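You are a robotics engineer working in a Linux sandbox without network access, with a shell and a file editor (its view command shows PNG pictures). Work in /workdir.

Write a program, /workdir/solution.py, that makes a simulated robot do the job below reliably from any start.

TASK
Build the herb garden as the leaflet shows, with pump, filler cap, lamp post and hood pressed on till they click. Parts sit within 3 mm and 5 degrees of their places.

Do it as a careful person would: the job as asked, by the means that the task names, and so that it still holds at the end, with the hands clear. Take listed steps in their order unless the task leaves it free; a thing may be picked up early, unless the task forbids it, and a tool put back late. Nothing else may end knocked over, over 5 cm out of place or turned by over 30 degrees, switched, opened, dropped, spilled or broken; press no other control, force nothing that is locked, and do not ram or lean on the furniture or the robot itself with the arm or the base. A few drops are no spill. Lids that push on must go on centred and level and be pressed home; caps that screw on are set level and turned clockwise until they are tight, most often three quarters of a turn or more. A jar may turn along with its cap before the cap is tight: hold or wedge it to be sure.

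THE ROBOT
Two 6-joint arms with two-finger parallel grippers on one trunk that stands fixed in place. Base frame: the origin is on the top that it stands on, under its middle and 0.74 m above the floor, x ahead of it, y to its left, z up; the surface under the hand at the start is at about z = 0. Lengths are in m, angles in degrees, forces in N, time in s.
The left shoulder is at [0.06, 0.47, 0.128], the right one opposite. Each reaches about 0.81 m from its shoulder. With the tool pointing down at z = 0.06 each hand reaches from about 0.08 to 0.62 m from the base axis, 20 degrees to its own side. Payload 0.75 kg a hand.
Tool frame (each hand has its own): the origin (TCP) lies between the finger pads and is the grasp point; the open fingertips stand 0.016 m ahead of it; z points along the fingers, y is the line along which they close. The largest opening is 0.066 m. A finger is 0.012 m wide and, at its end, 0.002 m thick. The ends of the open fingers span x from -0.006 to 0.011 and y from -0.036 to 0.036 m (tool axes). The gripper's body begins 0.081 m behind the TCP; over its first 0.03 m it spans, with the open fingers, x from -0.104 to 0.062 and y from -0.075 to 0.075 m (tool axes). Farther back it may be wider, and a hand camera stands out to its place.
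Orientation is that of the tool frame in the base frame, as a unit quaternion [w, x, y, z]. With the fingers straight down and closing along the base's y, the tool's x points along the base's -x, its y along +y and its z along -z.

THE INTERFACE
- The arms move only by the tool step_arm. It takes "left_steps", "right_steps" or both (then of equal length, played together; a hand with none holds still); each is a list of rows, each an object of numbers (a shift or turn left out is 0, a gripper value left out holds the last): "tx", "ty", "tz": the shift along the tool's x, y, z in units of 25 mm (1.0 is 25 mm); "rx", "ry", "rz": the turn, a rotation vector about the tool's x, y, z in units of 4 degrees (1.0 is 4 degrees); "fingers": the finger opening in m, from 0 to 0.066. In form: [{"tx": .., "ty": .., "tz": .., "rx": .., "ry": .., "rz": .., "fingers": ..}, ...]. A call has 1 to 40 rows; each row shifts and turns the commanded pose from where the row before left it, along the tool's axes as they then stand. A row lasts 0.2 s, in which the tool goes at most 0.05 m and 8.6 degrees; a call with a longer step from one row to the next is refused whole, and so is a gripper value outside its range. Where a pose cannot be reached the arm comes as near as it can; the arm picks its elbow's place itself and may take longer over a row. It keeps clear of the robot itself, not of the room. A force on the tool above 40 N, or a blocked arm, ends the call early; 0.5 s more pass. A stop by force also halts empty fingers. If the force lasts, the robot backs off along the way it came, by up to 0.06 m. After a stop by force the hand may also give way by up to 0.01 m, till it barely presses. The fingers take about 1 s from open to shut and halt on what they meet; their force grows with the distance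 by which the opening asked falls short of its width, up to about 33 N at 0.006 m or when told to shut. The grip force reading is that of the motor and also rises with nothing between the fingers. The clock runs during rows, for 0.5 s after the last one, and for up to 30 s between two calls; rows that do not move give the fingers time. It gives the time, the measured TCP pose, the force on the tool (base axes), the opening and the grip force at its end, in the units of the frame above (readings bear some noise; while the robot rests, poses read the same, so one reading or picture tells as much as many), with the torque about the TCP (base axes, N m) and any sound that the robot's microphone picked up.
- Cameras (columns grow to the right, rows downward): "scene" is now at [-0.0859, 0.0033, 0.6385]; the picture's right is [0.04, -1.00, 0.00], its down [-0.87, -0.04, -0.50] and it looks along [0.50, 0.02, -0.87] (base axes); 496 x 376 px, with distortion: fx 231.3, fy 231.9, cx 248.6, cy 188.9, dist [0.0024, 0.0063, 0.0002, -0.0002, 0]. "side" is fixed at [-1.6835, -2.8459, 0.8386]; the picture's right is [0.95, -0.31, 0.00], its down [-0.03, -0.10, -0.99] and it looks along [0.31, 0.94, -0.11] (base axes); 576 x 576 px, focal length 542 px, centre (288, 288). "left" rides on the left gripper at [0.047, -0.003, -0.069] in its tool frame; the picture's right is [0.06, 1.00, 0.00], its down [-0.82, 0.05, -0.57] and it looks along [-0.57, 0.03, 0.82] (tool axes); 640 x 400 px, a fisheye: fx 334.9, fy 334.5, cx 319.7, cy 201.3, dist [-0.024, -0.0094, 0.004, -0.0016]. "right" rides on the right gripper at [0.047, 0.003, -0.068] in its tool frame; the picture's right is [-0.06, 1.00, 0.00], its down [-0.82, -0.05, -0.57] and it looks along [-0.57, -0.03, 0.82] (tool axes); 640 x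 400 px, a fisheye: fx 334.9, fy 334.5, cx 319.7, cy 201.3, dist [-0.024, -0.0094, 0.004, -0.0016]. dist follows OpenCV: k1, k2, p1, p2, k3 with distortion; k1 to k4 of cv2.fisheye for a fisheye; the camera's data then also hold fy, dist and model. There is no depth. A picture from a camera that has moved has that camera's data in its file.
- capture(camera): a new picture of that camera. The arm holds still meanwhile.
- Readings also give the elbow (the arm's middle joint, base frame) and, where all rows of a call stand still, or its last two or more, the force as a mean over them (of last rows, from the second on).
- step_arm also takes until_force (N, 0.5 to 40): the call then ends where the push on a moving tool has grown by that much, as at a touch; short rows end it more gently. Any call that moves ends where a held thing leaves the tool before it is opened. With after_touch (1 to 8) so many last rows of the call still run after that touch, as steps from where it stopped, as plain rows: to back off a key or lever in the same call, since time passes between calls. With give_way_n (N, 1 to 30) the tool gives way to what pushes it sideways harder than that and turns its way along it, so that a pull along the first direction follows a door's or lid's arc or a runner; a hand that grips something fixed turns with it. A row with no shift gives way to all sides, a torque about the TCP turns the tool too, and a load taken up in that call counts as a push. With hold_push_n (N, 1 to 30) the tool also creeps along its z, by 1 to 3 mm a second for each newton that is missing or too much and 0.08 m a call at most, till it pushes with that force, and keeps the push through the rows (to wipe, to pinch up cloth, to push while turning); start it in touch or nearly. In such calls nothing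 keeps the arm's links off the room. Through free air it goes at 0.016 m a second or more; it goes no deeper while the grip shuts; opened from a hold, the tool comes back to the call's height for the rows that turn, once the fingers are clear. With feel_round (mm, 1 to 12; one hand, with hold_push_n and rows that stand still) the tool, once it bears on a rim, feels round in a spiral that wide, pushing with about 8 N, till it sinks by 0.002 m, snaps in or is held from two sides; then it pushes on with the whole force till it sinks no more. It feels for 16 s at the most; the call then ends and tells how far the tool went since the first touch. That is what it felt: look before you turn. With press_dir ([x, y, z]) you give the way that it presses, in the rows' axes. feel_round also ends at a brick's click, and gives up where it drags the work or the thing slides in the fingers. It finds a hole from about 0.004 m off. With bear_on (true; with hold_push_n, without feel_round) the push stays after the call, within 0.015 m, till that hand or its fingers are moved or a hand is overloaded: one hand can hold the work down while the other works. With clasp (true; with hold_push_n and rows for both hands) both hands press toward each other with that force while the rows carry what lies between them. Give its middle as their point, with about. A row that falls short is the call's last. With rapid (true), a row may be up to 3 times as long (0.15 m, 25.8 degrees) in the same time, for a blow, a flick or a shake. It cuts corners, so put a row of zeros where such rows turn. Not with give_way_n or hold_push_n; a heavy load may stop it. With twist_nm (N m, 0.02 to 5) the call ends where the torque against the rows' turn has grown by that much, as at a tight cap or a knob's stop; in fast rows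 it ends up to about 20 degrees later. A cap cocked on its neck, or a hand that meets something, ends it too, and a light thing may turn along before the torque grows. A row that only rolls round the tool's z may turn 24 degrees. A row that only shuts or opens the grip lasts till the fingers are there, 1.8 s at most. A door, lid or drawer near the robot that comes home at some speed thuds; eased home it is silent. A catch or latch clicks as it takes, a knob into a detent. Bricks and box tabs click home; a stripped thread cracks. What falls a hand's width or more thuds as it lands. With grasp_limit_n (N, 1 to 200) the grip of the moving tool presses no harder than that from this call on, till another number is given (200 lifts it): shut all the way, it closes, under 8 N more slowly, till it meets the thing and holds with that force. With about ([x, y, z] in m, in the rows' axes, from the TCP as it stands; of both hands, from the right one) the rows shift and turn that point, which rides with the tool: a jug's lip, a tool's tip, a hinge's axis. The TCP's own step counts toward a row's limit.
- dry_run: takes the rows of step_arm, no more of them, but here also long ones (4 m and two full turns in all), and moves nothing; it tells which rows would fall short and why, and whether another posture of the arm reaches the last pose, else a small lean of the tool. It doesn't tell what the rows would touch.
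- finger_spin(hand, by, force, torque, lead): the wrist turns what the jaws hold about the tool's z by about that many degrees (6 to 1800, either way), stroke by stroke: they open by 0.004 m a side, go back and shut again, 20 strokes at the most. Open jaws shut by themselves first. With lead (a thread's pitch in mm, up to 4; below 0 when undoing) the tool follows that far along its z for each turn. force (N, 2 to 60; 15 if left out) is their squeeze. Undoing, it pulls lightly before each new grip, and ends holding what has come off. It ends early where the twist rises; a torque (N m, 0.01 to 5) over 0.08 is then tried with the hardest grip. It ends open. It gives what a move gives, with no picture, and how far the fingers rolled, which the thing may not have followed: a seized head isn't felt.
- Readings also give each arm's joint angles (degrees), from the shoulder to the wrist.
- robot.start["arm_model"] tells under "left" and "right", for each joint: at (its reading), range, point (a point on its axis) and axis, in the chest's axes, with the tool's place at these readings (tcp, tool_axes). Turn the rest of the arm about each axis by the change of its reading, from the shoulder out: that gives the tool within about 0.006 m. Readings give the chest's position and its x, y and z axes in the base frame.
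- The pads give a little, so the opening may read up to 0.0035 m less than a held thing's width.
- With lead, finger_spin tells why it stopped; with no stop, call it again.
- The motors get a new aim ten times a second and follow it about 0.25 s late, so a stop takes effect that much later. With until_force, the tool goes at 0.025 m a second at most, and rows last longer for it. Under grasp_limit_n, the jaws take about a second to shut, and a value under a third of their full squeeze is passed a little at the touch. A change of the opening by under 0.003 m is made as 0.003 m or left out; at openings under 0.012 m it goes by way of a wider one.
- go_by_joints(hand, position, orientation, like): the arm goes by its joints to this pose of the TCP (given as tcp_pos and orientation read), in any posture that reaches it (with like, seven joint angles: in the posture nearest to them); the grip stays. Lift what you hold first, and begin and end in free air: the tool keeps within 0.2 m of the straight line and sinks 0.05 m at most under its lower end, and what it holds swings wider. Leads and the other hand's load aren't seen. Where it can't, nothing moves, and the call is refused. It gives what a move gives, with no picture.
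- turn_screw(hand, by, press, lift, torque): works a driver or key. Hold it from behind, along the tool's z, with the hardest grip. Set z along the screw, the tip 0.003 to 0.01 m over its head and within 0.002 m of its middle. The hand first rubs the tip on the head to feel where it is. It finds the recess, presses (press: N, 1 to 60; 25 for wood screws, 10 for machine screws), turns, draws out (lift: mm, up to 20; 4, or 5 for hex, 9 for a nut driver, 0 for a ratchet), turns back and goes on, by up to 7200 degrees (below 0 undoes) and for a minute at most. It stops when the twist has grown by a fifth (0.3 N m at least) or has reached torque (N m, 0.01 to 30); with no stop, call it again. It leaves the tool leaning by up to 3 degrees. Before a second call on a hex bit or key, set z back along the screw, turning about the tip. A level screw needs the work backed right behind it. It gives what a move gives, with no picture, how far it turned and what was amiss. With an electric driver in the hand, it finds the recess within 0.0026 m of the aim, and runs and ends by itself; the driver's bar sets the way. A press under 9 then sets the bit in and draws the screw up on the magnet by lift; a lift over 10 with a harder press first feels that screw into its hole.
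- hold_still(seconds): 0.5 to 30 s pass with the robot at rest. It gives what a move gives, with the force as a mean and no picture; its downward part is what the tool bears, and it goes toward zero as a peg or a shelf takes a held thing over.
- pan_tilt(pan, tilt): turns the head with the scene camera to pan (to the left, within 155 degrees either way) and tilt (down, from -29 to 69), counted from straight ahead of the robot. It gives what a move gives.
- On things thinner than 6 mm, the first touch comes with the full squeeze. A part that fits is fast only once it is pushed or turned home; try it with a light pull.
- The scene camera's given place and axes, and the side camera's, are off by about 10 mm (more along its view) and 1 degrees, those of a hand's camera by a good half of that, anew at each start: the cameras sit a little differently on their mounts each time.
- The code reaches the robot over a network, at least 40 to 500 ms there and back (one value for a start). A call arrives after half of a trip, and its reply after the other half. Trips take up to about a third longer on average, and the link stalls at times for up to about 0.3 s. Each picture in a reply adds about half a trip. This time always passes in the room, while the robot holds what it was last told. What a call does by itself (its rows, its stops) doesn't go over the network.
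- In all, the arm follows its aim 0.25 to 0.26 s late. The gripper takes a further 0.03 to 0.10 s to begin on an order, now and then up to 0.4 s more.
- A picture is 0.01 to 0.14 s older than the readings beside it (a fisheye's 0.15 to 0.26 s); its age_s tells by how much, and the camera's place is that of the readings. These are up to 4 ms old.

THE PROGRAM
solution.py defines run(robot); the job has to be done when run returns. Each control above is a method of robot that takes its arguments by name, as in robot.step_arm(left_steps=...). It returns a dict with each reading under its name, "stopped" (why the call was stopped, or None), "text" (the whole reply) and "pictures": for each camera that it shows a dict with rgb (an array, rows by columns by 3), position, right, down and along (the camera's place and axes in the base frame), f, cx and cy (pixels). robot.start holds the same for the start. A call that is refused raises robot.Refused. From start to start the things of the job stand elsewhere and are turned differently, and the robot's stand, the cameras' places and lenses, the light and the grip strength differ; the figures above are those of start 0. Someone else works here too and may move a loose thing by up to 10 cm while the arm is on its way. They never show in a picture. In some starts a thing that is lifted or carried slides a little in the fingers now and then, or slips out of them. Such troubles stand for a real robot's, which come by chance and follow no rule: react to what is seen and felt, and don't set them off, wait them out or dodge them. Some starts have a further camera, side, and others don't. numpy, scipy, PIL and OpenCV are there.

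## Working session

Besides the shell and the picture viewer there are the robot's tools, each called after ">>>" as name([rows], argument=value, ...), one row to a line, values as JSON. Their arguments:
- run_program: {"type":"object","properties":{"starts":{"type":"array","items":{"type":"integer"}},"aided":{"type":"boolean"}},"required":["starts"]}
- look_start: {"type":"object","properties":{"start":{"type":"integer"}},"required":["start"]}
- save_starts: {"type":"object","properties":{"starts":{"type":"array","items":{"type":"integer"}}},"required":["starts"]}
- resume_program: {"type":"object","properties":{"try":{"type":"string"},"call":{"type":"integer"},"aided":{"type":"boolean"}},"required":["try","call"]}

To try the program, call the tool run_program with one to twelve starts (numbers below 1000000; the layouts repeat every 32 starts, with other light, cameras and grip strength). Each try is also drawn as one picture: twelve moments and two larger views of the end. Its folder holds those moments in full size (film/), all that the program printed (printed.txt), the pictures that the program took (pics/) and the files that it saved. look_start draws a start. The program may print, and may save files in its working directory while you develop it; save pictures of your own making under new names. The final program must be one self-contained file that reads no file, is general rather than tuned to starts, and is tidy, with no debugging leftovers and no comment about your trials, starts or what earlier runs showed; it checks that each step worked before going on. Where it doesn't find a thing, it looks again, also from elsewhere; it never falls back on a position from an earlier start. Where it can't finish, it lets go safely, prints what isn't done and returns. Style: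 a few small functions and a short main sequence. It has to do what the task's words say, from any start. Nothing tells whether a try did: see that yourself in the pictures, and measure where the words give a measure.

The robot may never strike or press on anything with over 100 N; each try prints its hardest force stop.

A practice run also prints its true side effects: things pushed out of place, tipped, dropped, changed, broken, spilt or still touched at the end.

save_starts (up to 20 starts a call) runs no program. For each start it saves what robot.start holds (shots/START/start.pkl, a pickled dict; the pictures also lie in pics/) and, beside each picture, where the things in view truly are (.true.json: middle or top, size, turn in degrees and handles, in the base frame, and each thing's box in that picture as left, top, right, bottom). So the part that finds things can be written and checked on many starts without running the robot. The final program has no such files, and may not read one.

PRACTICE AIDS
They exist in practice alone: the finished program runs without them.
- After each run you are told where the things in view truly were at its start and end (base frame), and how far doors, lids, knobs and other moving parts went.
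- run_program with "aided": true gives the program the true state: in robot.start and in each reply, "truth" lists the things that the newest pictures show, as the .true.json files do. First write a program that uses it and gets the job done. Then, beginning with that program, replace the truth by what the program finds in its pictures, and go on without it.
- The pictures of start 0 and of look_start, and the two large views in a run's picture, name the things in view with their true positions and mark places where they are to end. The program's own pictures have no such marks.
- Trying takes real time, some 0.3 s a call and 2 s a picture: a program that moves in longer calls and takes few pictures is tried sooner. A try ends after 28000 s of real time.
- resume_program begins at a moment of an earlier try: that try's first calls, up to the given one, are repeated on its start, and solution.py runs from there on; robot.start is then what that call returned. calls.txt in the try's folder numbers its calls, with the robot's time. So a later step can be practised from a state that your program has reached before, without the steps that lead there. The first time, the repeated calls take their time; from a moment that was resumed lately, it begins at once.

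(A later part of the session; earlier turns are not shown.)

```bash
cd /workdir; cat src/d_parts.py src/e_arm.py
```

```text
# ---------------------------------------------------------------- the kit
# Each shape has its origin under the middle of its foot as it stands in the finished garden.

BOARD_TOP = 0.016
HOLES = (-118, -56, 56, 118)


def tank_shape():
    shape = Shape(5).box(-62, 62, -155, 155, 0, 75, solid=False).mark(rectangle(-58, 58, -151, 151, 75))
    for wall in ((-62, -58, -155, 155, 0, 75), (58, 62, -155, 155, 0, 75), (-62, 62, -155, -151, 0, 75),
                 (-62, 62, 151, 155, 0, 75), (-58, 58, -151, 151, 0, 6)):
        shape.box(*wall, drawn='')
    shape.spacing = 0.003
    shape.box(-3.2, 35, -24.3, 24.3, 6, 9.5, solid=False).mark(rectangle(1.3, 30.5, -19.7, 19.7, 9.5))
    shape.cone(12.8, 12.8, 6, 29, x=-43, drawn='side high').mark(circle(9.3, 29, -43))
    return shape.box(62, 89, -18, 18, 0, 75).mark(rectangle(70.7, 81.3, -10.4, 10.4, 75))


def deck_shape():
    shape = Shape(5).box(-62, 62, -155, 155, 8, 12, drawn='high').box(-57, 57, -150, 150, 0, 8, drawn='')
    shape.cone(16, 16, 12, 34, drawn='side high').mark(circle(12.7, 34)).mark(circle(6.2, 12, -43)[::2])
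    for y in HOLES:
        shape.mark(circle(19.2, 12, 0, y))
    return shape


def hood_shape():
    shape = Shape(4).box(-101, -51, -135, 135, 0, 15).mark(rectangle(-82, -70, -122, 122, 15))
    return shape.box(-51, -13, -12, 12, 1, 14).box(-12.8, 12.8, -17.8, 17.8, -1, 22)


SHAPES = {
    'tank': tank_shape(),
    'pump': Shape(2, dark=True).box(-15, 15, -20, 20, 0, 34).cone(5, 5, 34, 46, drawn='side high'),
    'float': Shape(2).cone(9, 9, 0, 34.5, drawn='side high').cone(2.9, 2.9, 34.5, 88, drawn='side high'),
    'deck': deck_shape(),
    'cap': Shape(2).cone(19.4, 19.4, 0, 14).mark(circle(16.5, 0), -Z),
    'pot': Shape(2.5, dark=True).cone(14.7, 18.2, 0, 40, drawn='low side').cone(23.4, 23.4, 40, 51).bore(circle(16, 51)),
    'plug': Shape(2.5, dark=True).cone(11.3, 14.7, 0, 58).mark(circle(4, 58)[::2]),
    'dome': Shape(2.5).cone(27, 27, 0, 28.3).cone(27, 18, 28.3, 40, drawn='side high'),
    'post': Shape(2).box(-5, 5, -10, 10, 0, 25).box(-7, 7, -12, 12, 25, 250),
    'hood': hood_shape(),
    'stand': Shape(3).cone(14, 14, 0, 10),
    'board': Shape(12).box(-161, 161, -433.5, 433.5, 0, 16, drawn='high'),
    'leaflet': Shape(10).loft(rectangle(0, 175, -210, 210, 0), rectangle(170, 175, -210, 210, 243)),
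}


class Thing:
    def __init__(self, kind, T, shape=None):
        self.kind, self.pose, self.shape = kind, T, shape or SHAPES[kind]
        self.centre = (self.shape.skin.min(0) + self.shape.skin.max(0)) / 2
        self.radius = np.linalg.norm(self.shape.skin - self.centre, axis=1).max()
        self.clicked = self.in_doubt = False

    @property
    def middle(self):
        return apply(self.pose, self.centre)


def surroundings():
    """The bench, the walls, the neighbouring bench and the robot's own feet and mast."""
    blocks = [(-300, 900, -900, 900, -50, 0), (-300, 900, 600, 700, 0, 900), (738, 900, -900, 900, 0, 900),
              (100, 900, -900, -620, 0, 150), (500, 900, -900, -620, 0, 280), (-110, 40, -40, 40, 0, 700)]
    shapes = [Shape(500).box(*block, drawn='') for block in blocks] + [Shape(20).cone(54, 54, 0, 15, drawn='')]
    for y in (-470, 470):
        shapes.append(Shape(20).cone(110, 108, 0, 25, 60, y, drawn='').cone(80, 68, 25, 165, 60, y, drawn=''))
    return [Thing('fixed', np.eye(4), shape) for shape in shapes]


# ---------------------------------------------------------------- the arms

OPEN = 0.066
STILL = {'tx': 0.0}
TIP = np.array([0.0035, 0, 0.0166])
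STIFFNESS = np.array([100, 270, 370, 55, 130, 30.0])
READING_DOUBT = doubt(0.5, 0.08)
MOUNT_DOUBT = doubt([3.7, 3.7, 7], 0.45)
ERROR_SIZES = np.r_[2, 1, 1, 3, 3, 3, 0.014, 0.014, 0.004, [0.005] * 3, np.sqrt(np.diag(MOUNT_DOUBT))]
FINGER = np.array([[8.45, 0, 16.6], [-1.45, 0, 16.7], [-18.35, 4.67, -30], [-28, 7.3, -56], [-28, 60, -56],
                   [29, 60, -50], [29, 40, -38], [17.75, 22, -30], [8.45, 1.97, 16.6]]) / 1000


def finger_outline(width):
    """The edges of both fingers that their camera sees."""
    shape = Shape(2.5, dark=True)
    for side in (1, -1):
        corners = (FINGER + [0, width / 2, 0]) * [1, side, 1]
        for a, b, start, end in ((0, 1, 0.1, 0.9), (1, 2, 0.04, 0.8), (7, 8, 0.3, 0.96)):
            a, b = corners[a], corners[b]
            to_eye = unit([0.047, 0, -0.068] - a)
            out = side * unit(np.cross(b - a, to_eye))
            shape.edge(a + start * (b - a), a + end * (b - a), unit(out + 2 * to_eye), unit(out - 2 * to_eye))
    return shape


def lag(q, way):
    """How far the motors' aim leads the joints that have just turned this way (0: they stand midway)."""
    elbow = 0.306 * math.sin(math.radians(q[1] + 11.2))
    hand = HAND * forward(np.r_[0, q[1:]])[:3, 2]
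    middle = [0, -0.81 - 2.8 * elbow - 1.1 * hand[0], -0.39, 2.3 * hand[1], -hand[0], 0]
    return middle + way * np.array([0.16, 0.87 + 1.45 * elbow, 0.41, 0.15, 0.2, 0.16])


def paced(path, stride):
    """The path of joint angles resampled, with a soft start and end; stride is the longest step in metres."""
    poses = [forward(q) for q in path]
    steps = np.array([step_of(inverse(a) @ b) for a, b in zip(poses, poses[1:])])
    sizes = np.max([np.linalg.norm(steps[:, :3], axis=1), 0.28 * np.linalg.norm(steps[:, 3:], axis=1),
                    0.004 * np.abs(np.diff(path, axis=0)).max(1)], 0)
    gone = np.r_[0, np.cumsum(sizes + 1e-9)]
    count = int(gone[-1] / stride) + 3 if gone[-1] > 0.004 else 1
    speeds = np.minimum(np.minimum(np.arange(count), np.arange(count)[::-1]) + 1, 3)
    marks = gone[-1] * np.cumsum(speeds) / speeds.sum()
    return list(np.array([np.interp(marks, gone, joint) for joint in np.array(path).T]).T)


class Arm:
    """One arm. Its true geometry is learnt from what its camera sees of its own fingers and of the tank."""

    def __init__(self, robot, side):
        self.robot, self.side, self.outward = robot, side, 1 if side == 'left' else -1
        self.signs = np.array([-1, 1, 1, -1, 1, -1]) if side == 'left' else np.ones(6)
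        self.shoulder = np.add(robot.start['chest position'], robot.start['arm_model'][side]['point'][1])
        along, right = [-0.574, 0.0346 * self.outward, 0.8182], [0.0603 * self.outward, 0.9982, 0]
        self.drawn_mount = frame([0.047, -0.003 * self.outward, -0.0682], along, np.cross(along, right))
        self.errors, self.error_doubt = np.zeros(18), np.diag(ERROR_SIZES ** 2)
        self.sightings = []
        self.load, self.grip, self.held = None, None, np.eye(4)
        self.white, self.clicks = None, 0
        self.read(robot.start)
        self.aim = self.q + lag(self.q, 0)

    def read(self, reply):
        q = np.delete(reply[self.side + '_joint angles'], 2) * self.signs
        T = pose(reply[self.side + '_tcp_pos'] - self.shoulder,
                 Rotation.from_quat(np.roll(reply[self.side + '_orientation'], -1)).as_matrix())
        other = backward(T)
        self.q = q if other is None or np.abs(other - q).max() > 0.4 else (q + other) / 2
        self.width, self.force = reply[self.side + '_gripper_width'], np.array(reply[self.side + '_ft_force'])
        self.stopped = reply['stopped']
        self.clicks += len(re.findall(r'heard:.*(snap|click)', reply['text']))
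        if self.load:
            self.load.pose = self.tool @ self.held

    def tool_at(self, q, errors=None):
        errors = self.errors if errors is None else errors
        return pose(self.shoulder) @ motion(errors[6:12]) @ forward(q + errors[:6])

    @property
    def tool(self):
        return self.tool_at(self.q)

    def mount(self, errors=None):
        return self.drawn_mount @ motion((self.errors if errors is None else errors)[12:])

    def joints_for(self, T):
        q = backward(inverse(pose(self.shoulder) @ motion(self.errors[6:12])) @ T)
        if q is None:
            return None
        q = q - self.errors[:6]
        return q if (q > LOWEST).all() and (q < HIGHEST).all() else None

    # -- seeing

    def capture(self):
        return View(self.robot.capture(camera=self.side)['pictures'][self.side])

    def look(self):
        return self.placed(self.capture())

    def placed(self, view):
        view.q, view.pose = self.q, self.tool @ self.mount()
        for side in (1, -1):
            view.cover(apply(self.tool, (FINGER + [0, self.width / 2, 0]) * [1, side, 1]), 5)
        return view

    def expected(self, q, target, errors):
        """Where the camera should see a target; without one, where it should see the fingers."""
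        return inverse(self.mount(errors)) @ (np.eye(4) if target is None else inverse(self.tool_at(q, errors)) @ target)

    def misfit(self, q, target, seen):
        """How far a sighting is from what is expected, and how that changes with the arm's errors."""
        misses = np.array([step_of(inverse(seen) @ self.expected(q, target, self.errors + 1e-3 * ERROR_SIZES * nudge))
                           for nudge in np.vstack([np.zeros(18), np.eye(18)])])
        return misses[0], (misses[1:] - misses[0]).T / (1e-3 * ERROR_SIZES)

    def learn(self, view, shape, target):
        """Improves the arm's geometry from a shape of known pose in the view; tells whether it was found."""
        expected = self.expected(self.q, target, self.errors)
        J = self.misfit(self.q, target, expected)[1]
        noise = READING_DOUBT / (25 if target is None else 1)
        covariance = J @ self.error_doubt @ J.T + noise
        found = fit(shape, view.pose @ expected, [view], 4 * covariance, (12, 8, 5, 3, 2))
        if found.share < 0.9 and np.trace(covariance[:3, :3]) > 0.003 ** 2:
            found = max(found, fit_from_afar(shape, view.pose @ expected, view, 1.3 * covariance), key=lambda f: f.share)
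        if found.share < 0.6 or found.count < 50:
            return False
        weight = np.linalg.solve(np.eye(6) + found.information @ noise, found.information)
        self.sightings.append((self.q, target, inverse(view.pose) @ found.pose, weight))
        for _ in range(3 if len(self.sightings) < 16 else 1):
            H, g = np.diag(ERROR_SIZES ** -2.0), self.errors / ERROR_SIZES ** 2
            for *sighting, weight in self.sightings:
                miss, J = self.misfit(*sighting)
                weight = weight / (1 + miss @ weight @ miss / 30 * (len(self.sightings) > 12))
                H, g = H + J.T @ weight @ J, g + J.T @ weight @ miss
            self.errors, self.error_doubt = self.errors - np.linalg.solve(H, g), np.linalg.inv(H)
        return True

    def calibrate_on(self, tank):
        """Takes a picture and learns from the fingers and the tank in it."""
        view = self.capture()
        if self.learn(view, finger_outline(self.width), None):
            self.learn(self.placed(view), tank.shape, tank.pose)
        return self.placed(view)

    # -- moving

    def step(self, rows, **options):
        self.read(self.robot.step_arm(**{self.side + '_steps': rows}, **options))

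    def send(self, aims, **options):
        path = [self.aim]
        for aim in aims:
            step = step_of(inverse(forward(path[-1])) @ forward(aim))
            parts = 1 + int(max(np.linalg.norm(step[:3]) / 0.046, np.linalg.norm(step[3:]) / 0.135))
            path += list(np.linspace(path[-1], aim, parts + 1)[1:])
        rows = rows_along(path) + [STILL] * 2
        for some in np.array_split(rows, 1 + (len(rows) - 1) // 40):
            self.step(list(some), **options)
            if self.stopped:
                break
        self.aim = self.q.copy() if self.stopped else path[-1]

    def follow(self, path, stride=0.03, free=True):
        """Moves through these joint angles, leading each joint by what its friction holds back."""
        start, path = self.q, paced([self.q] + list(path), stride)
        aims, way = [], np.zeros(6)
        for before, q in zip([start] + path, path):
            way = np.where(np.abs(q - before) > 0.02, np.sign(q - before), way)
            aims.append(q + lag(q, way))
        self.send(aims)
        if free and not self.stopped:
            lead, low, high = self.aim - self.q, lag(self.q, -1), lag(self.q, 1)
            moved = (self.q - path[max(0, len(path) - 4)] if len(path) > 3 else self.q - start) * way > 0.08
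            self.aim += 0.7 * (np.where(moved, lag(self.q, way), np.clip(lead, low, high)) - lead)

    def line(self, start, end):
        """The joint angles along the straight way between two poses, or None where the arm cannot go."""
        step = step_of(inverse(start) @ end)
        count = 1 + int(max(np.linalg.norm(step[:3]) / 0.015, np.linalg.norm(step[3:]) / 0.1))
        path = [self.joints_for(start @ motion(step * k / count)) for k in range(1, count + 1)]
        return None if any(q is None for q in path) else path

    def glide(self, T, stride=0.012, free=True):
        path = self.line(self.tool, T)
        if path is None:
            raise Trouble('out of reach')
        self.follow(path, stride, free)

    def settle(self, T, across=0.001, height=0.0015, tries=5):
        """Corrects the pose till the fingertips are where they are meant to be."""
        for _ in range(tries):
            miss = apply(self.tool, TIP) - apply(T, TIP)
            if np.hypot(*miss[:2]) < across and abs(miss[2]) < height:
                break
            self.glide(T)

    def short_of(self, T):
        """How far the fingertips are above where they would be in this pose."""
        return apply(self.tool, TIP)[2] - apply(T, TIP)[2]

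    def press(self, T, force):
        """Bears straight down with about this force, keeping over the pose T."""
        q = self.joints_for(shift(z=self.short_of(T)) @ T)
        q = self.q if q is None else q
        lead = -force * np.degrees(np.degrees(jacobian(q)[2])) / STIFFNESS
        self.send([q + lag(q, np.clip(lead / 0.3, -1, 1)) + lead])

    def fingers(self, width, force=200):
        if abs(self.width - width) > 0.001:
            self.step([{'fingers': width}, STILL], grasp_limit_n=force)

    def has_hold(self):
        return self.width > max(0.002, self.grip.width - 0.006)


class Trouble(Exception):
    """A step did not work out; the message says why."""
```

```bash
cd /workdir; cat src/f_plan.py
```

```text
# ---------------------------------------------------------------- keeping clear

DOWN = pose(axes=np.diag([-1.0, 1.0, -1.0]))
AMPLE = 0.03


@lru_cache(None)
def hand_shape(width):
    """The gripper in its tool frame, opened by so many millimetres."""
    shape = Shape(2)
    sections = [(-29, 29, 7.3, 42, -81), (-29, 29, 7.3, 42, -58), (-18.4, 21, 4.7, 22, -30), (-1.5, 8.5, 0, 2, 16.6)]
    for side in (1, -1):
        rings = [rectangle(x0, x1, *sorted([side * (width / 2 + y0), side * (width / 2 + y1)]), z)
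                 for x0, x1, y0, y1, z in sections]
        for low, high, spacing in zip(rings, rings[1:], (0.008, 0.005, 0.002)):
            shape.spacing = spacing
            shape.loft(low, high, drawn='')
    shape.spacing = 0.006
    shape.box(-36, 36, -75, 75, -115, -81, drawn='').box(-40, 35, -35, 35, -190, -115, drawn='')
    shape.box(29, 62, -18, 18, -95, -62, drawn='')
    return shape.loft(rectangle(-113, -40, -22, 22, -140), rectangle(-104, -95, -22, 22, -94), drawn='')


def gap(shape, T, things, least=AMPLE):
    """The distance of a shape at this pose from the nearest of the things, if that is under least."""
    points, back = apply(T, shape.skin), inverse(T)
    for thing in things:
        near = points[np.linalg.norm(points - thing.middle, axis=1) < thing.radius + AMPLE]
        if len(near):
            distance = thing.shape.distance(apply(inverse(thing.pose), near)).min()
            if distance < 0.02 and thing.radius < 0.3:
                distance = min(distance, shape.distance(apply(back @ thing.pose, thing.shape.skin)).min())
            least = min(least, distance)
    return least


def links_gap(arm, q, things):
    """The distance of the arm's links from the tall things, and of its hand from its upper arm."""
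    true = q + arm.errors[:6]
    R, T = spin(2, true[0]) @ spin(1, true[1]), forward(true)
    corner, elbow, wrist = R[:, 2] * UPPER_ARM[2], R @ UPPER_ARM, T[:3, 3] - HAND * T[:3, 2]
    points = apply(pose(arm.shoulder) @ motion(arm.errors[6:12]), np.vstack([corner, np.linspace(elbow, wrist, 7)]))
    least = min(thing.shape.distance(apply(inverse(thing.pose), points)).min() for thing in things
                if thing.middle[2] > 0.09) - 0.042
    hand = apply(T, hand_shape(66).skin) @ R
    hand[:, 2] -= np.clip(hand[:, 2], 0, UPPER_ARM[2])
    return min(least, np.linalg.norm(hand, axis=1).min() - 0.04)


def room_at(arm, q, things, width, loaded=True):
    T = arm.tool_at(q)
    least = gap(hand_shape(round(1000 * width)), T, things, links_gap(arm, q, things))
    if loaded and arm.load:
        least = gap(arm.load.shape, T @ arm.held, things, least)
    return min(least, AMPLE)


def strain(q):
    """Grows as the joints near their limits, where no correction would be left."""
    if q is None:
        return np.inf
    margin = np.minimum(q - LOWEST, HIGHEST - q) / [1, 1, 2, 1, 1, 1]
    return np.inf if margin.min() < 3 else float((20 / margin ** 2).sum() + 0.3 * (q[3] / 100) ** 2)


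def span(a, b):
    """About how far the hand and its load travel between two sets of joint angles."""
    return np.linalg.norm(np.radians(a - b) * [0.5, 0.45, 0.35, 0.2, 0.2, 0.12])


def exits(arm, q):
    """Joint angles that lie straight up from these, or back along the fingers."""
    T, heights = arm.tool_at(q), (0.04, 0.09, 0.15, 0.22)
    poses = [shift(z=height) @ T for height in heights] + [T @ shift(z=-back) for back in (0.05, 0.1)]
    folded = [np.maximum(q - height * np.array([0, 70, 60, 0, 0, 0]), LOWEST) for height in heights[1:]]
    return [q for q in map(arm.joints_for, poses) if q is not None] + folded


def link_up(trees, clear, tries):
    """A clear way from one tree of ways to the other; failing a direct one, the trees grow at random."""
    pairs = [a + b[::-1] for a in trees[0] for b in trees[1]], [len(a) for a in trees[0] for _ in trees[1]]
    for way, k in sorted(zip(*pairs), key=lambda pair: sum(map(span, pair[0], pair[0][1:]))):
        if clear(way[k - 1], way[k]):
            return way
    random = np.random.default_rng(0)
    for k in range(tries):
        tree, other = trees[k % 2], trees[1 - k % 2]
        branch = tree[random.integers(len(tree))]
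        q = np.clip(branch[-1] + random.normal(size=6) * [15, 15, 15, 25, 20, 35], LOWEST, HIGHEST)
        if clear(branch[-1], q):
            tree.append(branch + [q])
            for way in sorted(other, key=lambda way: span(way[-1], q))[:3]:
                if clear(q, way[-1]):
                    return (tree[-1] + way[::-1])[::-1 if k % 2 else 1]
    return None


def route(arm, goal, things):
    """A way by the joints to the goal that keeps the arm and its load clear of the things, and by how much."""
    ends = [(q, room_at(arm, q, things, arm.width) - 0.002) for q in (arm.q, goal)]

    def clear(a, b):
        for q in np.random.default_rng(0).permutation(np.linspace(a, b, 2 + int(span(a, b) / (wanted + 0.006)))):
            needed = min(wanted, *(room + 0.2 * max(0, span(q, end) - 0.05) for end, room in ends))
            if room_at(arm, q, things, arm.width) < needed:
                return False
        return True

    for wanted, tries in ((0.022, 0), (0.012, 150), (0.005, 300), (0.002, 300)):
        way = link_up([[[end]] + [[end, q] for q in exits(arm, end) if clear(end, q)] for end, _ in ends], clear, tries)
        if way:
            return [q for a, b in zip(way, way[1:]) for q in np.linspace(a, b, 9)[1:]], wanted
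    raise Trouble('there is no free way for the %s arm' % arm.side)


def viewpoint(arm, target, distance, things, near, earlier=(), apart=25):
    """Joint angles, as close to near as may be, from which the camera sees the target between the open fingers."""
    offset = shift(distance * 0.375 - 0.047, 0, 0.068 - distance * 0.927)
    options = []
    for tilt in (0, 15, 30, 45, 60):
        for bearing in range(0, 360, 30 if tilt else 360):
            leaning = pose(target) @ turn(Z, bearing) @ turn(Y, tilt) @ turn(Z, -bearing)
            for roll in range(0, 360, 30):
                T = leaning @ turn(Z, roll) @ DOWN @ offset
                q = arm.joints_for(T)
                sight = target - (T @ arm.drawn_mount)[:3, 3]
                if strain(q) < 2 and angle(sight, -Z) < 62 and all(angle(sight, target - view.eye) > apart for view in earlier):
                    options.append((np.linalg.norm((q - near) * [1.5, 1.5, 1, 1, 1, 0.5]), q, sight))
    for _, q, sight in sorted(options, key=lambda option: option[0]):
        line = target - np.linspace(0.3, 1, 12)[:, None] * sight
        if room_at(arm, q, things, OPEN) > 0.015 and all(
                thing.shape.distance(apply(inverse(thing.pose), line)).min() > 0.008 for thing in things):
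            return q
    return None


# ---------------------------------------------------------------- grasps

ROUND = tuple(range(0, 360, 15))
Grip = namedtuple('Grip', 'pose width cost')
Plan = namedtuple('Plan', 'cost arm grip goal')


def grips(height, width, leans, bearings=(0,), cost=0.0):
    """Grasps with the fingertips just past a point of the part's upright, leaning about the line of closing."""
    return [Grip(shift(z=height / 1000) @ turn(Z, bearing) @ turn(Y, lean) @ DOWN @ pose(0.004 * Z - TIP), width / 1000, cost)
            for bearing in bearings for lean in leans]


def both_ways(*leans):
    return sorted({sign * lean for lean in leans for sign in (1, -1)})


ANY_LEAN = both_ways(0, 12, 24, 36, 45, 54, 63, 75, 90, 105, 120, 135, 150, 165) + [180]
Handling = namedtuple('Handling', 'grips alike force rests')

# For each kind: its grasps, the turns about its upright that leave it looking the same, the grip force,
# and the tilts at which it can be set down.
HANDLING = {
    'pump': Handling(grips(21, 40, ANY_LEAN) + grips(12, 40, ANY_LEAN, cost=0.5) + grips(19, 30, ANY_LEAN, [90], 0.3),
                     (0, 180), 200, (0, 90)),
    'float': Handling(grips(78, 6, ANY_LEAN) + grips(24, 18, ANY_LEAN, cost=1), ROUND, 200, (0, 90)),
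    'deck': Handling(grips(24, 32, both_ways(0, 15, 22, 30, 38), ROUND), (0,), 200, (0,)),
    'cap': Handling(grips(9.5, 39, ANY_LEAN) + grips(4.5, 39, ANY_LEAN, cost=0.5), ROUND, 200, (0, 90)),
    'pot': Handling(grips(47, 47, ANY_LEAN) + grips(20, 33, ANY_LEAN, cost=1), ROUND, 15, (0, 78)),
    'plug': Handling(grips(50, 28.4, ANY_LEAN) + grips(30, 26, ANY_LEAN, cost=1), ROUND, 6, (0, 87)),
    'dome': Handling(grips(19, 54, ANY_LEAN), ROUND, 10, (0, 90)),
    'post': Handling(grips(140, 24, (55, 62, 70)) + grips(140, 14, (55, 62, 70), [90]), (0, 180), 200, (90,)),
    'hood': Handling(grips(21.5, 26, both_ways(0, 20, 32, 38, 44, 50), (90, 270)), (0,), 200, (0,)),
}
HOVER = 0.04


def opening_for(grip):
    return min(OPEN, grip.width + 0.012)


def reach_cost(arm, T, width, things, rise, limit):
    """How awkward it is to bring the open hand straight down to this pose; infinite if it cannot be done."""
    path = [arm.joints_for(T)]
    cost = strain(path[0])
    if cost < limit:
        path += [arm.joints_for(shift(z=height) @ T) for height in (0.015, rise)]
        cost = max(strain(q) for q in path)
    least = AMPLE
    for q in path:
        if cost + 0.006 / least >= limit:
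            return np.inf
        least = min(least, room_at(arm, q, things, width, loaded=False))
        if least < 0.0012:
            return np.inf
    return cost + 0.006 / least


def cheapest_reach(arm, poses, grip, things, rise, limit):
    """Of these poses of a part, the cost and index of the one at which the grip is most easily made."""
    best, tools = (limit, None), np.array(poses) @ grip.pose
    slopes = 8 * tools[:, 2, 1] ** 2 + 1.5 * (1 + tools[:, 2, 2])
    usable = np.flatnonzero((tools[:, 2, 2] < -0.2) & (slopes < min(limit, 5)))
    for _, index in sorted((strain(arm.joints_for(tools[k])) + slopes[k], k) for k in usable)[:16]:
        cost = slopes[index] + reach_cost(arm, tools[index], opening_for(grip), things, rise, best[0] - slopes[index])
        if cost < best[0]:
            best = cost, index
    return best


def ways_to_take(arms, part, things):
    """The grasps that can be made on the part as it lies, easiest first."""
    handling, ways = HANDLING[part.kind], []
    turned = np.array([turn(Z, degrees) for degrees in handling.alike])
    for arm in arms:
        for grip in handling.grips:
            cost, index = cheapest_reach(arm, part.pose @ turned, grip, things, HOVER, 8)
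            if index is not None:
                ways.append(Plan(grip.cost + cost, arm, grip._replace(pose=turned[index] @ grip.pose), None))
    return sorted(ways, key=lambda way: way.cost)


def plan_move(ways, goals, things, rise=HOVER):
    """Of these ways to take a part, the easiest that brings it to one of the goal poses, or None."""
    best = Plan(12, None, None, None)
    for way in ways:
        cost, index = cheapest_reach(way.arm, goals, way.grip, things, rise, best.cost - way.cost)
        if index is not None:
            best = way._replace(cost=way.cost + cost, goal=goals[index])
    return best if best.arm else None


def free_spots(arm, radius, things):
    """Places on the board or the bench, handy for this arm, with the most room round them."""
    board = next(thing for thing in things if thing.kind == 'board')
    spots = np.array([(x, y * arm.outward, 0) for x in np.arange(0.12, 0.62, 0.015) for y in np.arange(0.2, 0.54, 0.015)])
    outside = (np.abs(apply(inverse(board.pose), spots)) - board.shape.skin.max(0))[:, :2].max(1)
    spots[:, 2] = BOARD_TOP * (outside < 0)
    room = np.min([thing.shape.distance(apply(inverse(thing.pose), spots + height * Z)) - radius - hand
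                   for height, hand in ((0.005, 0), (0.03, 0), (0.2, 0.07))
                   for thing in things if thing is not board and thing.middle[2] > 0], 0)
    costs = 0.02 / np.clip(room, 1e-4, 0.07) + 5 * np.abs(np.linalg.norm((spots - arm.shoulder)[:, :2], axis=1) - 0.39)
    costs[(np.abs(outside) < radius + 0.004) | (room < 0.008)] = np.inf
    chosen = []
    while len(chosen) < 5 and costs.min() < np.inf:
        chosen.append(spots[np.argmin(costs)])
        costs[np.linalg.norm(spots - chosen[-1], axis=1) < 0.05] = np.inf
    return chosen


def resting_poses(part, spot, tilt, yaws):
    """The poses in which the part lies on a spot with its top tilted so far towards these bearings."""
    rolls = [0] if tilt % 180 == 0 else range(0, 360, 90) if part.kind == 'pump' else HANDLING[part.kind].alike
    poses = []
    for roll in rolls:
        lying = turn(Y, tilt) @ turn(Z, roll) @ pose(-part.centre)
        lying = shift(z=0.0005 - apply(lying, part.shape.skin)[:, 2].min()) @ lying
        poses += [pose(spot) @ turn(Z, yaw) @ lying for yaw in yaws]
    return poses


def plans_to_rest(ways, part, things, tilt, yaws=ROUND):
    """Plans that set the part down in the open, tilted so far towards these bearings from the shoulder's."""
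    for arm in dict.fromkeys(way.arm for way in ways):
        for spot in free_spots(arm, min(part.radius, 0.06), things):
            goals = resting_poses(part, spot, tilt, np.add(yaws, heading(arm.shoulder - spot)))
            if part.radius > 0.06:
                goals = [T for T in goals if gap(part.shape, shift(z=0.01) @ T, things) > 0.008]
            plan = goals and plan_move([way for way in ways if way.arm is arm], goals, things)
            if plan:
                yield plan


def plan_rest(ways, part, things, goals):
    """A plan to set the part down so that it can go on to a goal, or at least be stood up; else to get it out."""
    tilts, others = HANDLING[part.kind].rests, []
    sectors = (-20, -40), (20, 40), (-60, -80), (60, 80), (100, 120, 140), (-100, -120, -140), (-160, 160, 180)
    for tilt in tilts:
        for yaws in sectors if tilt or len(tilts) == 1 else [ROUND]:
            for plan in plans_to_rest(ways, part, things, tilt, yaws):
                after = ways_to_take([plan.arm], Thing(part.kind, plan.goal), things)
                if not goals or plan_move(after, goals, things) or tilt != tilts[0] and any(plans_to_rest(after, part, things, 0)):
                    return plan
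                others.append(plan)
    others += plans_to_rest(ways, part, things, 180) if part.pose[2, 2] < -0.7 else []
    return next((plan for plan in others if np.linalg.norm((plan.goal - part.pose)[:3, 3]) > 0.05), None)
```

```bash
cd /workdir; cat src/g_find.py src/h_job.py
```

```text
# ---------------------------------------------------------------- finding things

DARK, GREEN, RED, PALE = 1, 2, 3, 4
CELL = 0.004


def white_of(views):
    """The colour that this camera gives to grey."""
    pixels = np.vstack([view.image[::4, ::4][view.clear[::4, ::4] > 0] for view in views])
    level = pixels.mean(1)
    pixels = pixels[(level > np.median(level)) & (np.ptp(pixels, axis=1) < 0.25 * level) & (pixels.max(1) < 245)]
    return np.median(pixels / pixels.mean(1, keepdims=True), 0).astype(np.float32)


def tints_of(view, white):
    """Marks the pixels that have the colour of a part."""
    r, g, b = cv2.split(cv2.blur(view.image, (3, 3)) / white)
    top = np.maximum(np.maximum(r, g), b) + 1
    level = np.percentile(top[::4, ::4][view.clear[::4, ::4] > 0], 60)
    tints = np.zeros(top.shape, np.uint8)
    tints[(g - b) - 1.2 * (r - g) > 0.06 * top] = PALE
    tints[top < level * (0.6 - 0.45 * np.maximum(r - b, 0) / top)] = DARK
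    tints[g - np.maximum(r, b) > 0.18 * top + 4] = GREEN
    tints[r - np.maximum(g, b) > 0.45 * top + 8] = RED
    return tints


def agreement(points, views, screens=()):
    """For each tint and point, how well the views agree that the point has this tint."""
    votes = np.zeros((5, len(points)), np.float32)
    for view in views:
        near = np.flatnonzero(np.linalg.norm(points - view.eye, axis=1) < 0.5)
        uv = view.project(points[near])
        tint, seen = sample(view.tints, uv, cv2.INTER_NEAREST), view.shows(uv)
        plain = np.flatnonzero(seen & (tint == 0))
        for screen in screens:
            back = inverse(screen.pose)
            seen[plain] &= ~screen.shape.hides(apply(back, view.eye), apply(back, points[near[plain]]))
        votes[tint[seen], near[seen]] += 1
    return votes / (votes + votes[0] + 0.6)


class Hull:
    """The cells of space that look like a part from all sides, apart from those of the known things."""

    def __init__(self, views, things, low, high):
        self.low = np.array(low) - 16 * CELL
        size = ((np.array(high) - self.low) / (2 * CELL)).astype(int) + 8
        coarse = np.indices(size - 16).reshape(3, -1).T + 8
        likely = np.zeros(size, bool)
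        likely[tuple(coarse.T)] = agreement(self.low + (2 * coarse + 0.5) * CELL, views)[1:].max(0) > 0.5
        self.cells = np.argwhere(likely.repeat(2, 0).repeat(2, 1).repeat(2, 2))
        self.size = 2 * size
        self.values = np.ones((5, len(self.cells)))
        for thing in things:
            self.clear(thing, 0.012 if thing.kind in ('fixed', 'leaflet') else 0.0 if thing.kind == 'board' else 0.005)
        screens = [thing for thing in things if thing.kind in ('tank', 'board')]
        self.values = np.clip(3 * agreement(self.points, views, screens) - 1.6, 0, 1)
        self.keep(self.values[1:].max(0) > 0)

    @property
    def points(self):
        return self.low + self.cells * CELL

    def keep(self, chosen):
        self.cells, self.values = self.cells[chosen], self.values[:, chosen]

    def clear(self, thing, margin):
        self.keep(thing.shape.distance(apply(inverse(thing.pose), self.points)) > margin)

    def lump(self, tint):
        """The middle of the thickest lump of a tint and how full the space round it is."""
        grid = np.zeros(self.size, np.float32)
        grid[tuple(self.cells.T)] = self.values[tint]
        fullness = gaussian_filter(grid, 2.5, truncate=2.5)[tuple(self.cells.T)] * (self.values[tint] > 0.3)
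        return (self.points[np.argmax(fullness)], fullness.max()) if len(fullness) else (np.zeros(3), 0.0)

    def placings(self, kind, spot, count):
        """The poses of a part near this spot in which it best fills the hull."""
        tint, probes, turns = template(kind)
        origin = np.round((spot - self.low) / CELL).astype(int) - 24
        local = self.cells - origin
        inside = ((local >= 0) & (local < 49)).all(1)
        grid = np.zeros((49, 49, 49), np.float32)
        grid[tuple(local[inside].T)] = self.values[tint, inside]
        centres = np.argwhere(grid > 0.3)
        centres = centres[np.linalg.norm(centres - 24, axis=1) < 5.5]
        strides, flat = np.array([49 * 49, 49, 1]), grid.ravel()
        best = []
        for R, offsets in zip(turns, probes):
            values = flat[(centres @ strides)[:, None] + offsets @ strides]
            scores = values[:, :PROBES].mean(1) - 0.7 * values[:, PROBES:].mean(1)
            best.append((scores.max(), pose(self.low + (origin + centres[scores.argmax()]) * CELL, R)))
        best.sort(key=lambda item: -item[0])
        return [(score, T @ pose(-Thing(kind, T).centre)) for score, T in best[:count]]


PROBES = 80
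TINTS = {'pot': DARK, 'plug': DARK, 'pump': DARK, 'cap': GREEN, 'float': RED, 'dome': PALE}


@lru_cache(None)
def template(kind):
    """A part's tint, and for many turns of it the cells that lie within it and just outside it."""
    part = Thing(kind, np.eye(4))
    points = np.random.default_rng(0).uniform(-1, 1, (60000, 3)) * (part.radius + 0.007)
    depth = part.shape.distance(points + part.centre)
    points = np.vstack([points[depth < -0.001][:PROBES], points[(depth > 0.003) & (depth < 0.007)][:PROBES]])
    turns = [(turn(Z, bearing) @ turn(X, tilt) @ turn(Z, roll))[:3, :3] for tilt in range(0, 181, 18)
             for bearing in np.linspace(0, 360, 1 + int(22 * math.sin(math.radians(tilt))), endpoint=False)
             for roll in (range(0, 180, 22) if kind == 'pump' else [0])]
    return TINTS[kind], [np.round(points @ R.T / CELL).astype(int) for R in turns], turns


def merit(found):
    return (found.share - 0.3) * found.count


def look_alikes(kind, T):
    """The poses in which a part has nearly the same outline as in this one."""
    if kind == 'pump':
        centre, turns = 0.017 * Z, Rotation.create_group('O').as_matrix()
        turns = [R for R in turns if R[:, 1].sum() > 0]
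    else:
        centre, turns = Thing(kind, T).centre, [np.eye(3), spin(0, 180)]
    return [T @ pose(centre, R) @ pose(-centre) for R in turns]


def best_views(views, point, count, things=()):
    """The views that show this point from nearest."""
    points = point + 0.012 * np.vstack([X, Y, -X, -Y]) + 0.005 * Z
    screens = [thing for thing in things if thing.kind in ('tank', 'leaflet')]
    showing = [view for view in views if in_sight(view, points, screens).sum() > 2]
    return sorted(showing, key=lambda view: np.linalg.norm(view.eye - point))[:count]


def fit_part(kind, guess, views, others, shifts=4, turns=12, reaches=(8, 5, 3, 2)):
    """Fits a part to the views; shifts and turns tell how far off the guess may be, in base axes about its middle."""
    covariance = carried(doubt(shifts, turns), pose(Thing(kind, guess).centre, guess[:3, :3].T))
    return fit(SHAPES[kind], guess, views, covariance, reaches, others)


def levelled(T, z):
    return shift(T[0, 3], T[1, 3], z) @ turn(Z, heading(T[:3, 0]))


def search(kind, groups, views, others=(), blur=5, keep=8, tilt=0.5):
    """The fits of a large, flat thing, best first, out of groups of poses that each share one turn."""
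    shape, maps, starts = SHAPES[kind], [view.edge_maps(blur) for view in views], []
    for poses in groups:
        back = inverse(np.mean(poses, 0))
        support, shown = np.sum([edge_support(view, edge_map, shape.seen_from(apply(back, view.eye)), poses)
                                 for view, edge_map in zip(views, maps)], 0)
        score = support / (shown + 0.3)
        starts += [(score[k], poses[k]) for k in np.argsort(-score)[:2]]
    starts.sort(key=lambda start: -start[0])
    fits = [fit_part(kind, T, views, others, (10, 10, 3), (tilt, tilt, 4), (blur, blur // 2 + 2, 3, 2, 2)) for _, T in starts[:keep]]
    return sorted(fits, key=lambda found: -found.share * found.count ** 0.3)


def level_poses(xs, ys, z, yaws):
    places = np.array([shift(x, y, z) for x in xs for y in ys])
    return [places @ turn(Z, yaw) for yaw in yaws]


def room_below(kind, T, things):
    """How far a part at this pose floats over what could bear it; below zero if it is sunk into it."""
    points = apply(T, SHAPES[kind].skin)
    return min([points[:, 2].min()] + [thing.shape.distance(apply(inverse(thing.pose), points)).min()
                                       for thing in things if thing.kind in ('board', 'tank', 'deck')])


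def dropped(kind, T, things):
    """The pose let down onto what would bear the part, or None if there is nothing close below it."""
    poses = (shift(z=-drop) @ T for drop in np.arange(-0.008, 0.026, 0.002))
    return next((T for T in poses if room_below(kind, T, things) < 0), None)


def overlaps(part, things):
    return any(np.linalg.norm(thing.middle - part.middle) < 0.015 for thing in things if thing.kind == part.kind)


def best_fit(kind, guesses, views, others):
    """The best fit of a part from these guesses, and from the poses that look like the best of them."""
    found = max((fit_part(kind, T, views, others, reaches=(8, 5, 3)) for T in guesses), key=merit)
    if found.share < 0.28:
        return found
    fits = [fit_part(kind, T, views, others, 3, 8, (6, 4, 2)) for T in look_alikes(kind, found.pose)]
    found = max(fits, key=lambda found: merit(found) - 1000 * (room_below(kind, found.pose, others) < -0.005))
    return fit_part(kind, found.pose, views, others, 2, 5, (3, 2))


def part_at(hull, spot, kinds, views, things):
    """The part of one of these kinds that the lump at this spot turns out to be, or None."""
    placings = {kind: hull.placings(kind, spot, 3) for kind in kinds}
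    least = max(0.15, max(found[0][0] for found in placings.values()) - 0.3)
    views, fits = best_views(views, spot, 5, things), []
    for kind, found in placings.items():
        part = Thing(kind, found[0][1])
        upright = pose(part.middle - part.centre)
        level = [upright @ turn(Z, yaw) for yaw in range(0, 180, 20)] if kind == 'pump' else look_alikes(kind, upright)
        guesses = [T for _, T in found] + level
        guesses = [T for T in (dropped(kind, T, things) for T in guesses) if T is not None]
        if found[0][0] > least and guesses:
            fits.append((kind, best_fit(kind, guesses, views, things)))
    if fits:
        kind, found = max(fits, key=lambda item: merit(item[1]))
        part = Thing(kind, found.pose)
        if found.share > 0.48 and not overlaps(part, things):
            return part
    return None


def post_at(spot, views, things):
    """The lying post whose black tenon is the lump at this spot, or None."""
    groups = [[pose(spot) @ turn(Z, yaw) @ turn(Y, 90) @ shift(z=-0.0125)] for yaw in range(0, 360, 4)]
    found = search('post', groups, best_views(views, spot, 3, things), things, 15, 2, 2)[0]
    found = fit_part('post', found.pose, best_views(views, Thing('post', found.pose).middle, 8, things), things)
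    return Thing('post', found.pose) if found.share > 0.55 and found.count > 400 else None


def hood_in(hull, views, things):
    """The hood, found by its long green stripe, or None."""
    points = hull.points[hull.values[GREEN] > 0.3]
    if len(points) < 30:
        return None
    pairs = points[np.random.default_rng(0).integers(len(points), size=(300, 2))]
    lines = [points[np.linalg.norm(np.cross(points - a, unit(b - a)), axis=1) < 0.01] for a, b in pairs if (a != b).any()]
    stripe = max(lines, key=lambda line: len(np.unique(np.round(np.linalg.norm(line - line[0], axis=1) / 0.01))))
    along = np.linalg.svd(stripe - stripe.mean(0), full_matrices=False)[2][0]
    spans = (stripe - stripe.mean(0)) @ along
    middle = stripe.mean(0) + along * (spans.min() + spans.max()) / 2
    groups = [[frame(middle - drop * Z + slide * along, Z - along[2] * along, way * along) @ turn(Y, tilt) @ shift(0.076, 0, -0.015)
               for drop in (0, 0.006, 0.012) for slide in (-0.01, 0, 0.01)] for way in (1, -1) for tilt in range(-20, 21, 5)]
    found = search('hood', groups, best_views(views, middle, 4, things), things, 11, 4, 3)[0]
    found = fit_part('hood', found.pose, best_views(views, middle, 8, things), things, 3, 3)
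    return Thing('hood', found.pose) if found.share > 0.45 else None


def parts_in(views, things, wanted, low, high):
    """Those of the wanted parts (a list of kinds) that the views show within this box of space."""
    hull, wanted, known = Hull(views, things, low, high), list(wanted), list(things)

    def accept(part):
        if part:
            known.append(part)
            wanted.remove(part.kind)
            hull.clear(part, 0.009)

    if 'hood' in wanted:
        accept(hood_in(hull, views, known))
    for tint in (RED, GREEN, PALE, DARK):
        for _ in range(60):
            kinds = [kind for kind in TINTS if TINTS[kind] == tint and kind in wanted]
            spot, fullness = hull.lump(tint)
            if fullness < 0.06 or not (kinds or tint == DARK and 'post' in wanted):
                break
            part = part_at(hull, spot, kinds, views, known) if kinds and fullness > 0.15 else None
            if not part and tint == DARK and 'post' in wanted and spot[2] < 0.045:
                part = post_at(spot, views, known)
            accept(part)
            hull.keep(np.linalg.norm(hull.points - spot, axis=1) > (0.01 if part else 0.028))
    return known[len(things):]


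def deck_in(views, things, low, high):
    """The deck as it lies level within this box of space, in a list; the list is empty if it is not there."""
    low, high = np.maximum(low, (0.1, -0.3, 0)), np.minimum(high, (0.6, 0.3, 1))
    places = np.arange(low[0], high[0], 0.012), np.arange(low[1], high[1], 0.012)
    near = best_views(views, np.r_[(low + high)[:2] / 2, 0.1], 3)
    if not (near and len(places[0]) and len(places[1])):
        return []
    found = search('deck', level_poses(*places, BOARD_TOP, range(-88, 92, 4)), near, things, 17, 6)[0]
    near = best_views(views, Thing('deck', found.pose).middle, 6, things)
    found = max((fit_part('deck', found.pose @ turn(Z, yaw), near, things, 3, 2) for yaw in (0, 180)), key=merit)
    return [Thing('deck', found.pose)] if found.share > 0.55 else []


# ---------------------------------------------------------------- the bench

# Where the left hand stands to look round, seen from the tank: place, bearing, lean and roll.
LOOKOUTS = [((0.025, 0.15, 0.185), -55, 0, -30), ((0.075, 0.02, 0.135), -60, 15, -110), ((0.025, 0, 0.135), -60, 10, 60),
            ((-0.095, 0.02, 0.185), -75, 0, 75), ((-0.055, 0.1, 0.245), -70, -10, 40), ((0, 0.27, 0.17), -85, 5, 0),
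            ((0.02, 0.32, 0.2), -160, 0, 0), ((0.08, 0.43, 0.2), -103, 12, 0), ((0.26, 0.46, 0.2), -130, 0, 0),
            ((0.22, 0.33, 0.17), -122, 10, 0), ((0.14, 0.32, 0.22), -5, -12, 0), ((0.22, 0.38, 0.2), 35, -5, 0),
            ((0.26, 0.26, 0.19), 95, -5, 0), ((0.06, 0.26, 0.22), 80, -8, 0), ((-0.06, 0.19, 0.2), 85, 5, 0),
            ((-0.02, 0.40, 0.23), -10, -8, 0)]
KIT = ['pump', 'float', 'deck', 'cap', 'post', 'hood'] + 4 * ['pot', 'plug', 'dome']
LOW, HIGH = np.array([0.0, -0.56, 0]), np.array([0.7, 0.58, 0.16])


class Bench:
    """The arms and all that is known to stand round them."""

    def __init__(self, robot):
        self.robot = robot
        self.arms = [Arm(robot, 'left'), Arm(robot, 'right')]
        self.things = surroundings()
        self.built = []

    def without(self, *things):
        return [thing for thing in self.things if thing not in things]

    def add(self, kind, T):
        self.things.append(Thing(kind, T))
        return self.things[-1]

    def the(self, kind):
        return next(thing for thing in self.things if thing.kind == kind)

    def loose(self, kind=None):
        return [thing for thing in self.without(*self.built) if thing.kind in ([kind] if kind else KIT)]

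    def missing(self):
        kinds = list(KIT)
        for thing in self.things:
            if thing.kind in kinds:
                kinds.remove(thing.kind)
        return kinds

    # -- getting about

    def move(self, arm, q):
        if q is None:
            raise Trouble('out of reach')
        path, room = route(arm, q, self.without(arm.load))
        if room < 0.02: note('route', room, len(path) // 8)
        arm.follow(path, room + 0.008)
        if arm.stopped:
            raise Trouble('the %s arm was stopped on its way' % arm.side)

    def park(self, arm):
        q = arm.joints_for(shift(0.27, 0.44 * arm.outward, 0.28) @ DOWN)
        if np.abs(q - arm.q).max() > 8:
            self.move(arm, q)

    def call_on(self, arm):
        for other in self.arms:
            if other is not arm:
                self.park(other)

    # -- looking

    def look_from_above(self):
        """Finds the large things, roughly, with the head's camera."""
        for pan, tilt in ((0, 60), (12, 55), (-12, 65)):
            self.robot.pan_tilt(pan=pan, tilt=tilt)
            view = View(self.robot.capture(camera='scene')['pictures']['scene'])
            places = np.arange(0.15, 0.48, 0.012), np.arange(-0.2, 0.2, 0.012)
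            found = search('tank', level_poses(*places, BOARD_TOP, range(-32, 33, 4)), [view])[0]
            found = fit(SHAPES['tank'], found.pose, [view], doubt(15, 1.2), (4, 3, 2, 2))
            if found.share > 0.5:
                break
        else:
            raise Trouble('the tank is not to be seen')
        tank = self.add('tank', levelled(found.pose, BOARD_TOP))
        self.built.append(tank)
        view.pose = tank.pose @ inverse(found.pose) @ view.pose
        x, y, yaw = *tank.pose[:2, 3], heading(tank.pose[:3, 0])
        boards = level_poses(x + np.arange(0.02, 0.16, 0.01), y + np.arange(-0.1, 0.1, 0.01), 0, yaw + np.arange(-6, 7, 2))
        self.add('board', search('board', boards, [view], [tank])[0].pose)
        leaflets = level_poses(np.arange(0.45, 0.62, 0.012), np.arange(-0.25, 0.25, 0.012), 0, range(-12, 13, 4))
        self.add('leaflet', search('leaflet', leaflets, [view], [tank])[0].pose)

    def look_round(self, arm, look):
        """Pictures of the arm's side of the bench from all round."""
        self.call_on(arm)
        arm.fingers(OPEN)
        side, views = arm.outward, []
        for (x, y, z), bearing, lean, roll in LOOKOUTS:
            place = pose(apply(self.the('tank').pose, (x, side * y, z)))
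            q = arm.joints_for(place @ turn(Z, side * bearing) @ turn(Y, -lean) @ turn(Z, side * roll) @ DOWN)
            if strain(q) < np.inf and room_at(arm, q, self.things, OPEN) > 0.01:
                self.move(arm, q)
                views.append(look())
        arm.white = white_of(views)
        for view in views:
            view.pose, view.tints = arm.tool_at(view.q) @ arm.mount(), tints_of(view, arm.white)
        return views

    def survey(self):
        """Finds the tank, learns the arms' geometry on it, and finds the parts."""
        unseen = Thing('unseen', np.eye(4), Shape(500).box(0, 740, -600, 600, 0, 110, drawn=''))
        self.things.append(unseen)
        for arm in self.arms:
            self.park(arm)
        self.look_from_above()
        views = []
        for arm in self.arms[::-1]:
            views += self.look_round(arm, lambda: arm.calibrate_on(self.the('tank')))
            if sum(target is not None for _, target, _, _ in arm.sightings) < 4:
                raise Trouble('the %s hand does not see the tank' % arm.side)
        self.things.remove(unseen)
        for thing in self.things:
            if thing.kind == 'fixed':
                thing.pose = shift(*np.mean([arm.errors[6:8] for arm in self.arms], 0))
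        board = self.the('board')
        found = fit_part('board', board.pose, views, self.built, (10, 10, 1), (0.05, 0.05, 1), (12, 8, 5, 3))
        board.pose = levelled(found.pose, 0)
        self.take_stock(views, LOW, HIGH - 0.05 * Z)

    def take_stock(self, views, low, high, sought=None):
        """Brings what is known of the loose parts within a box of space up to date with these views."""
        for part in self.loose():
            near = best_views(views, part.middle, 5, self.things)
            if part is sought or len(near) > 1 and (part.middle > low)[:2].all() and (part.middle < high)[:2].all():
                found = fit_part(part.kind, part.pose, near, self.without(part), 3, 5)
                note('stock', part.kind, part.middle * 1000, len(near), found.share, found.count, (Thing(part.kind, found.pose).middle - part.middle) * 1000)
                part.pose, part.in_doubt = found.pose, False
                if found.share < 0.42:
                    self.things.remove(part)
        if 'deck' in self.missing():
            self.things += deck_in(views, self.things, low, high)
        self.things += parts_in(views, self.things, self.missing(), np.maximum(low, LOW), np.minimum(high, HIGH))
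        for part in self.loose('float'):
            if part.pose[2, 2] > 0.98 and not any(thing.kind == 'stand' for thing in self.things):
                self.add('stand', part.pose)

    def look_for(self, part):
        """Looks from several sides at where a part should be and takes stock there, or else everywhere."""
        spot, views = np.r_[part.middle[:2], min(part.middle[2], 0.1)], []
        arm = min(self.arms, key=lambda arm: np.linalg.norm(arm.shoulder - spot))
        self.call_on(arm)
        arm.fingers(OPEN)
        for _ in range(6):
            q = viewpoint(arm, spot, 0.25, self.things, arm.q, views)
            if q is not None:
                self.move(arm, q)
                views.append(arm.look())
                views[-1].tints = tints_of(views[-1], arm.white)
        self.take_stock(views, spot - 0.14, spot + 0.14, part)
        note('look_for', part.kind, len(views), self.missing())
        if self.missing():
            self.look_everywhere()

    def look_everywhere(self):
        self.take_stock([view for arm in self.arms for view in self.look_round(arm, arm.look)], LOW, HIGH)
```

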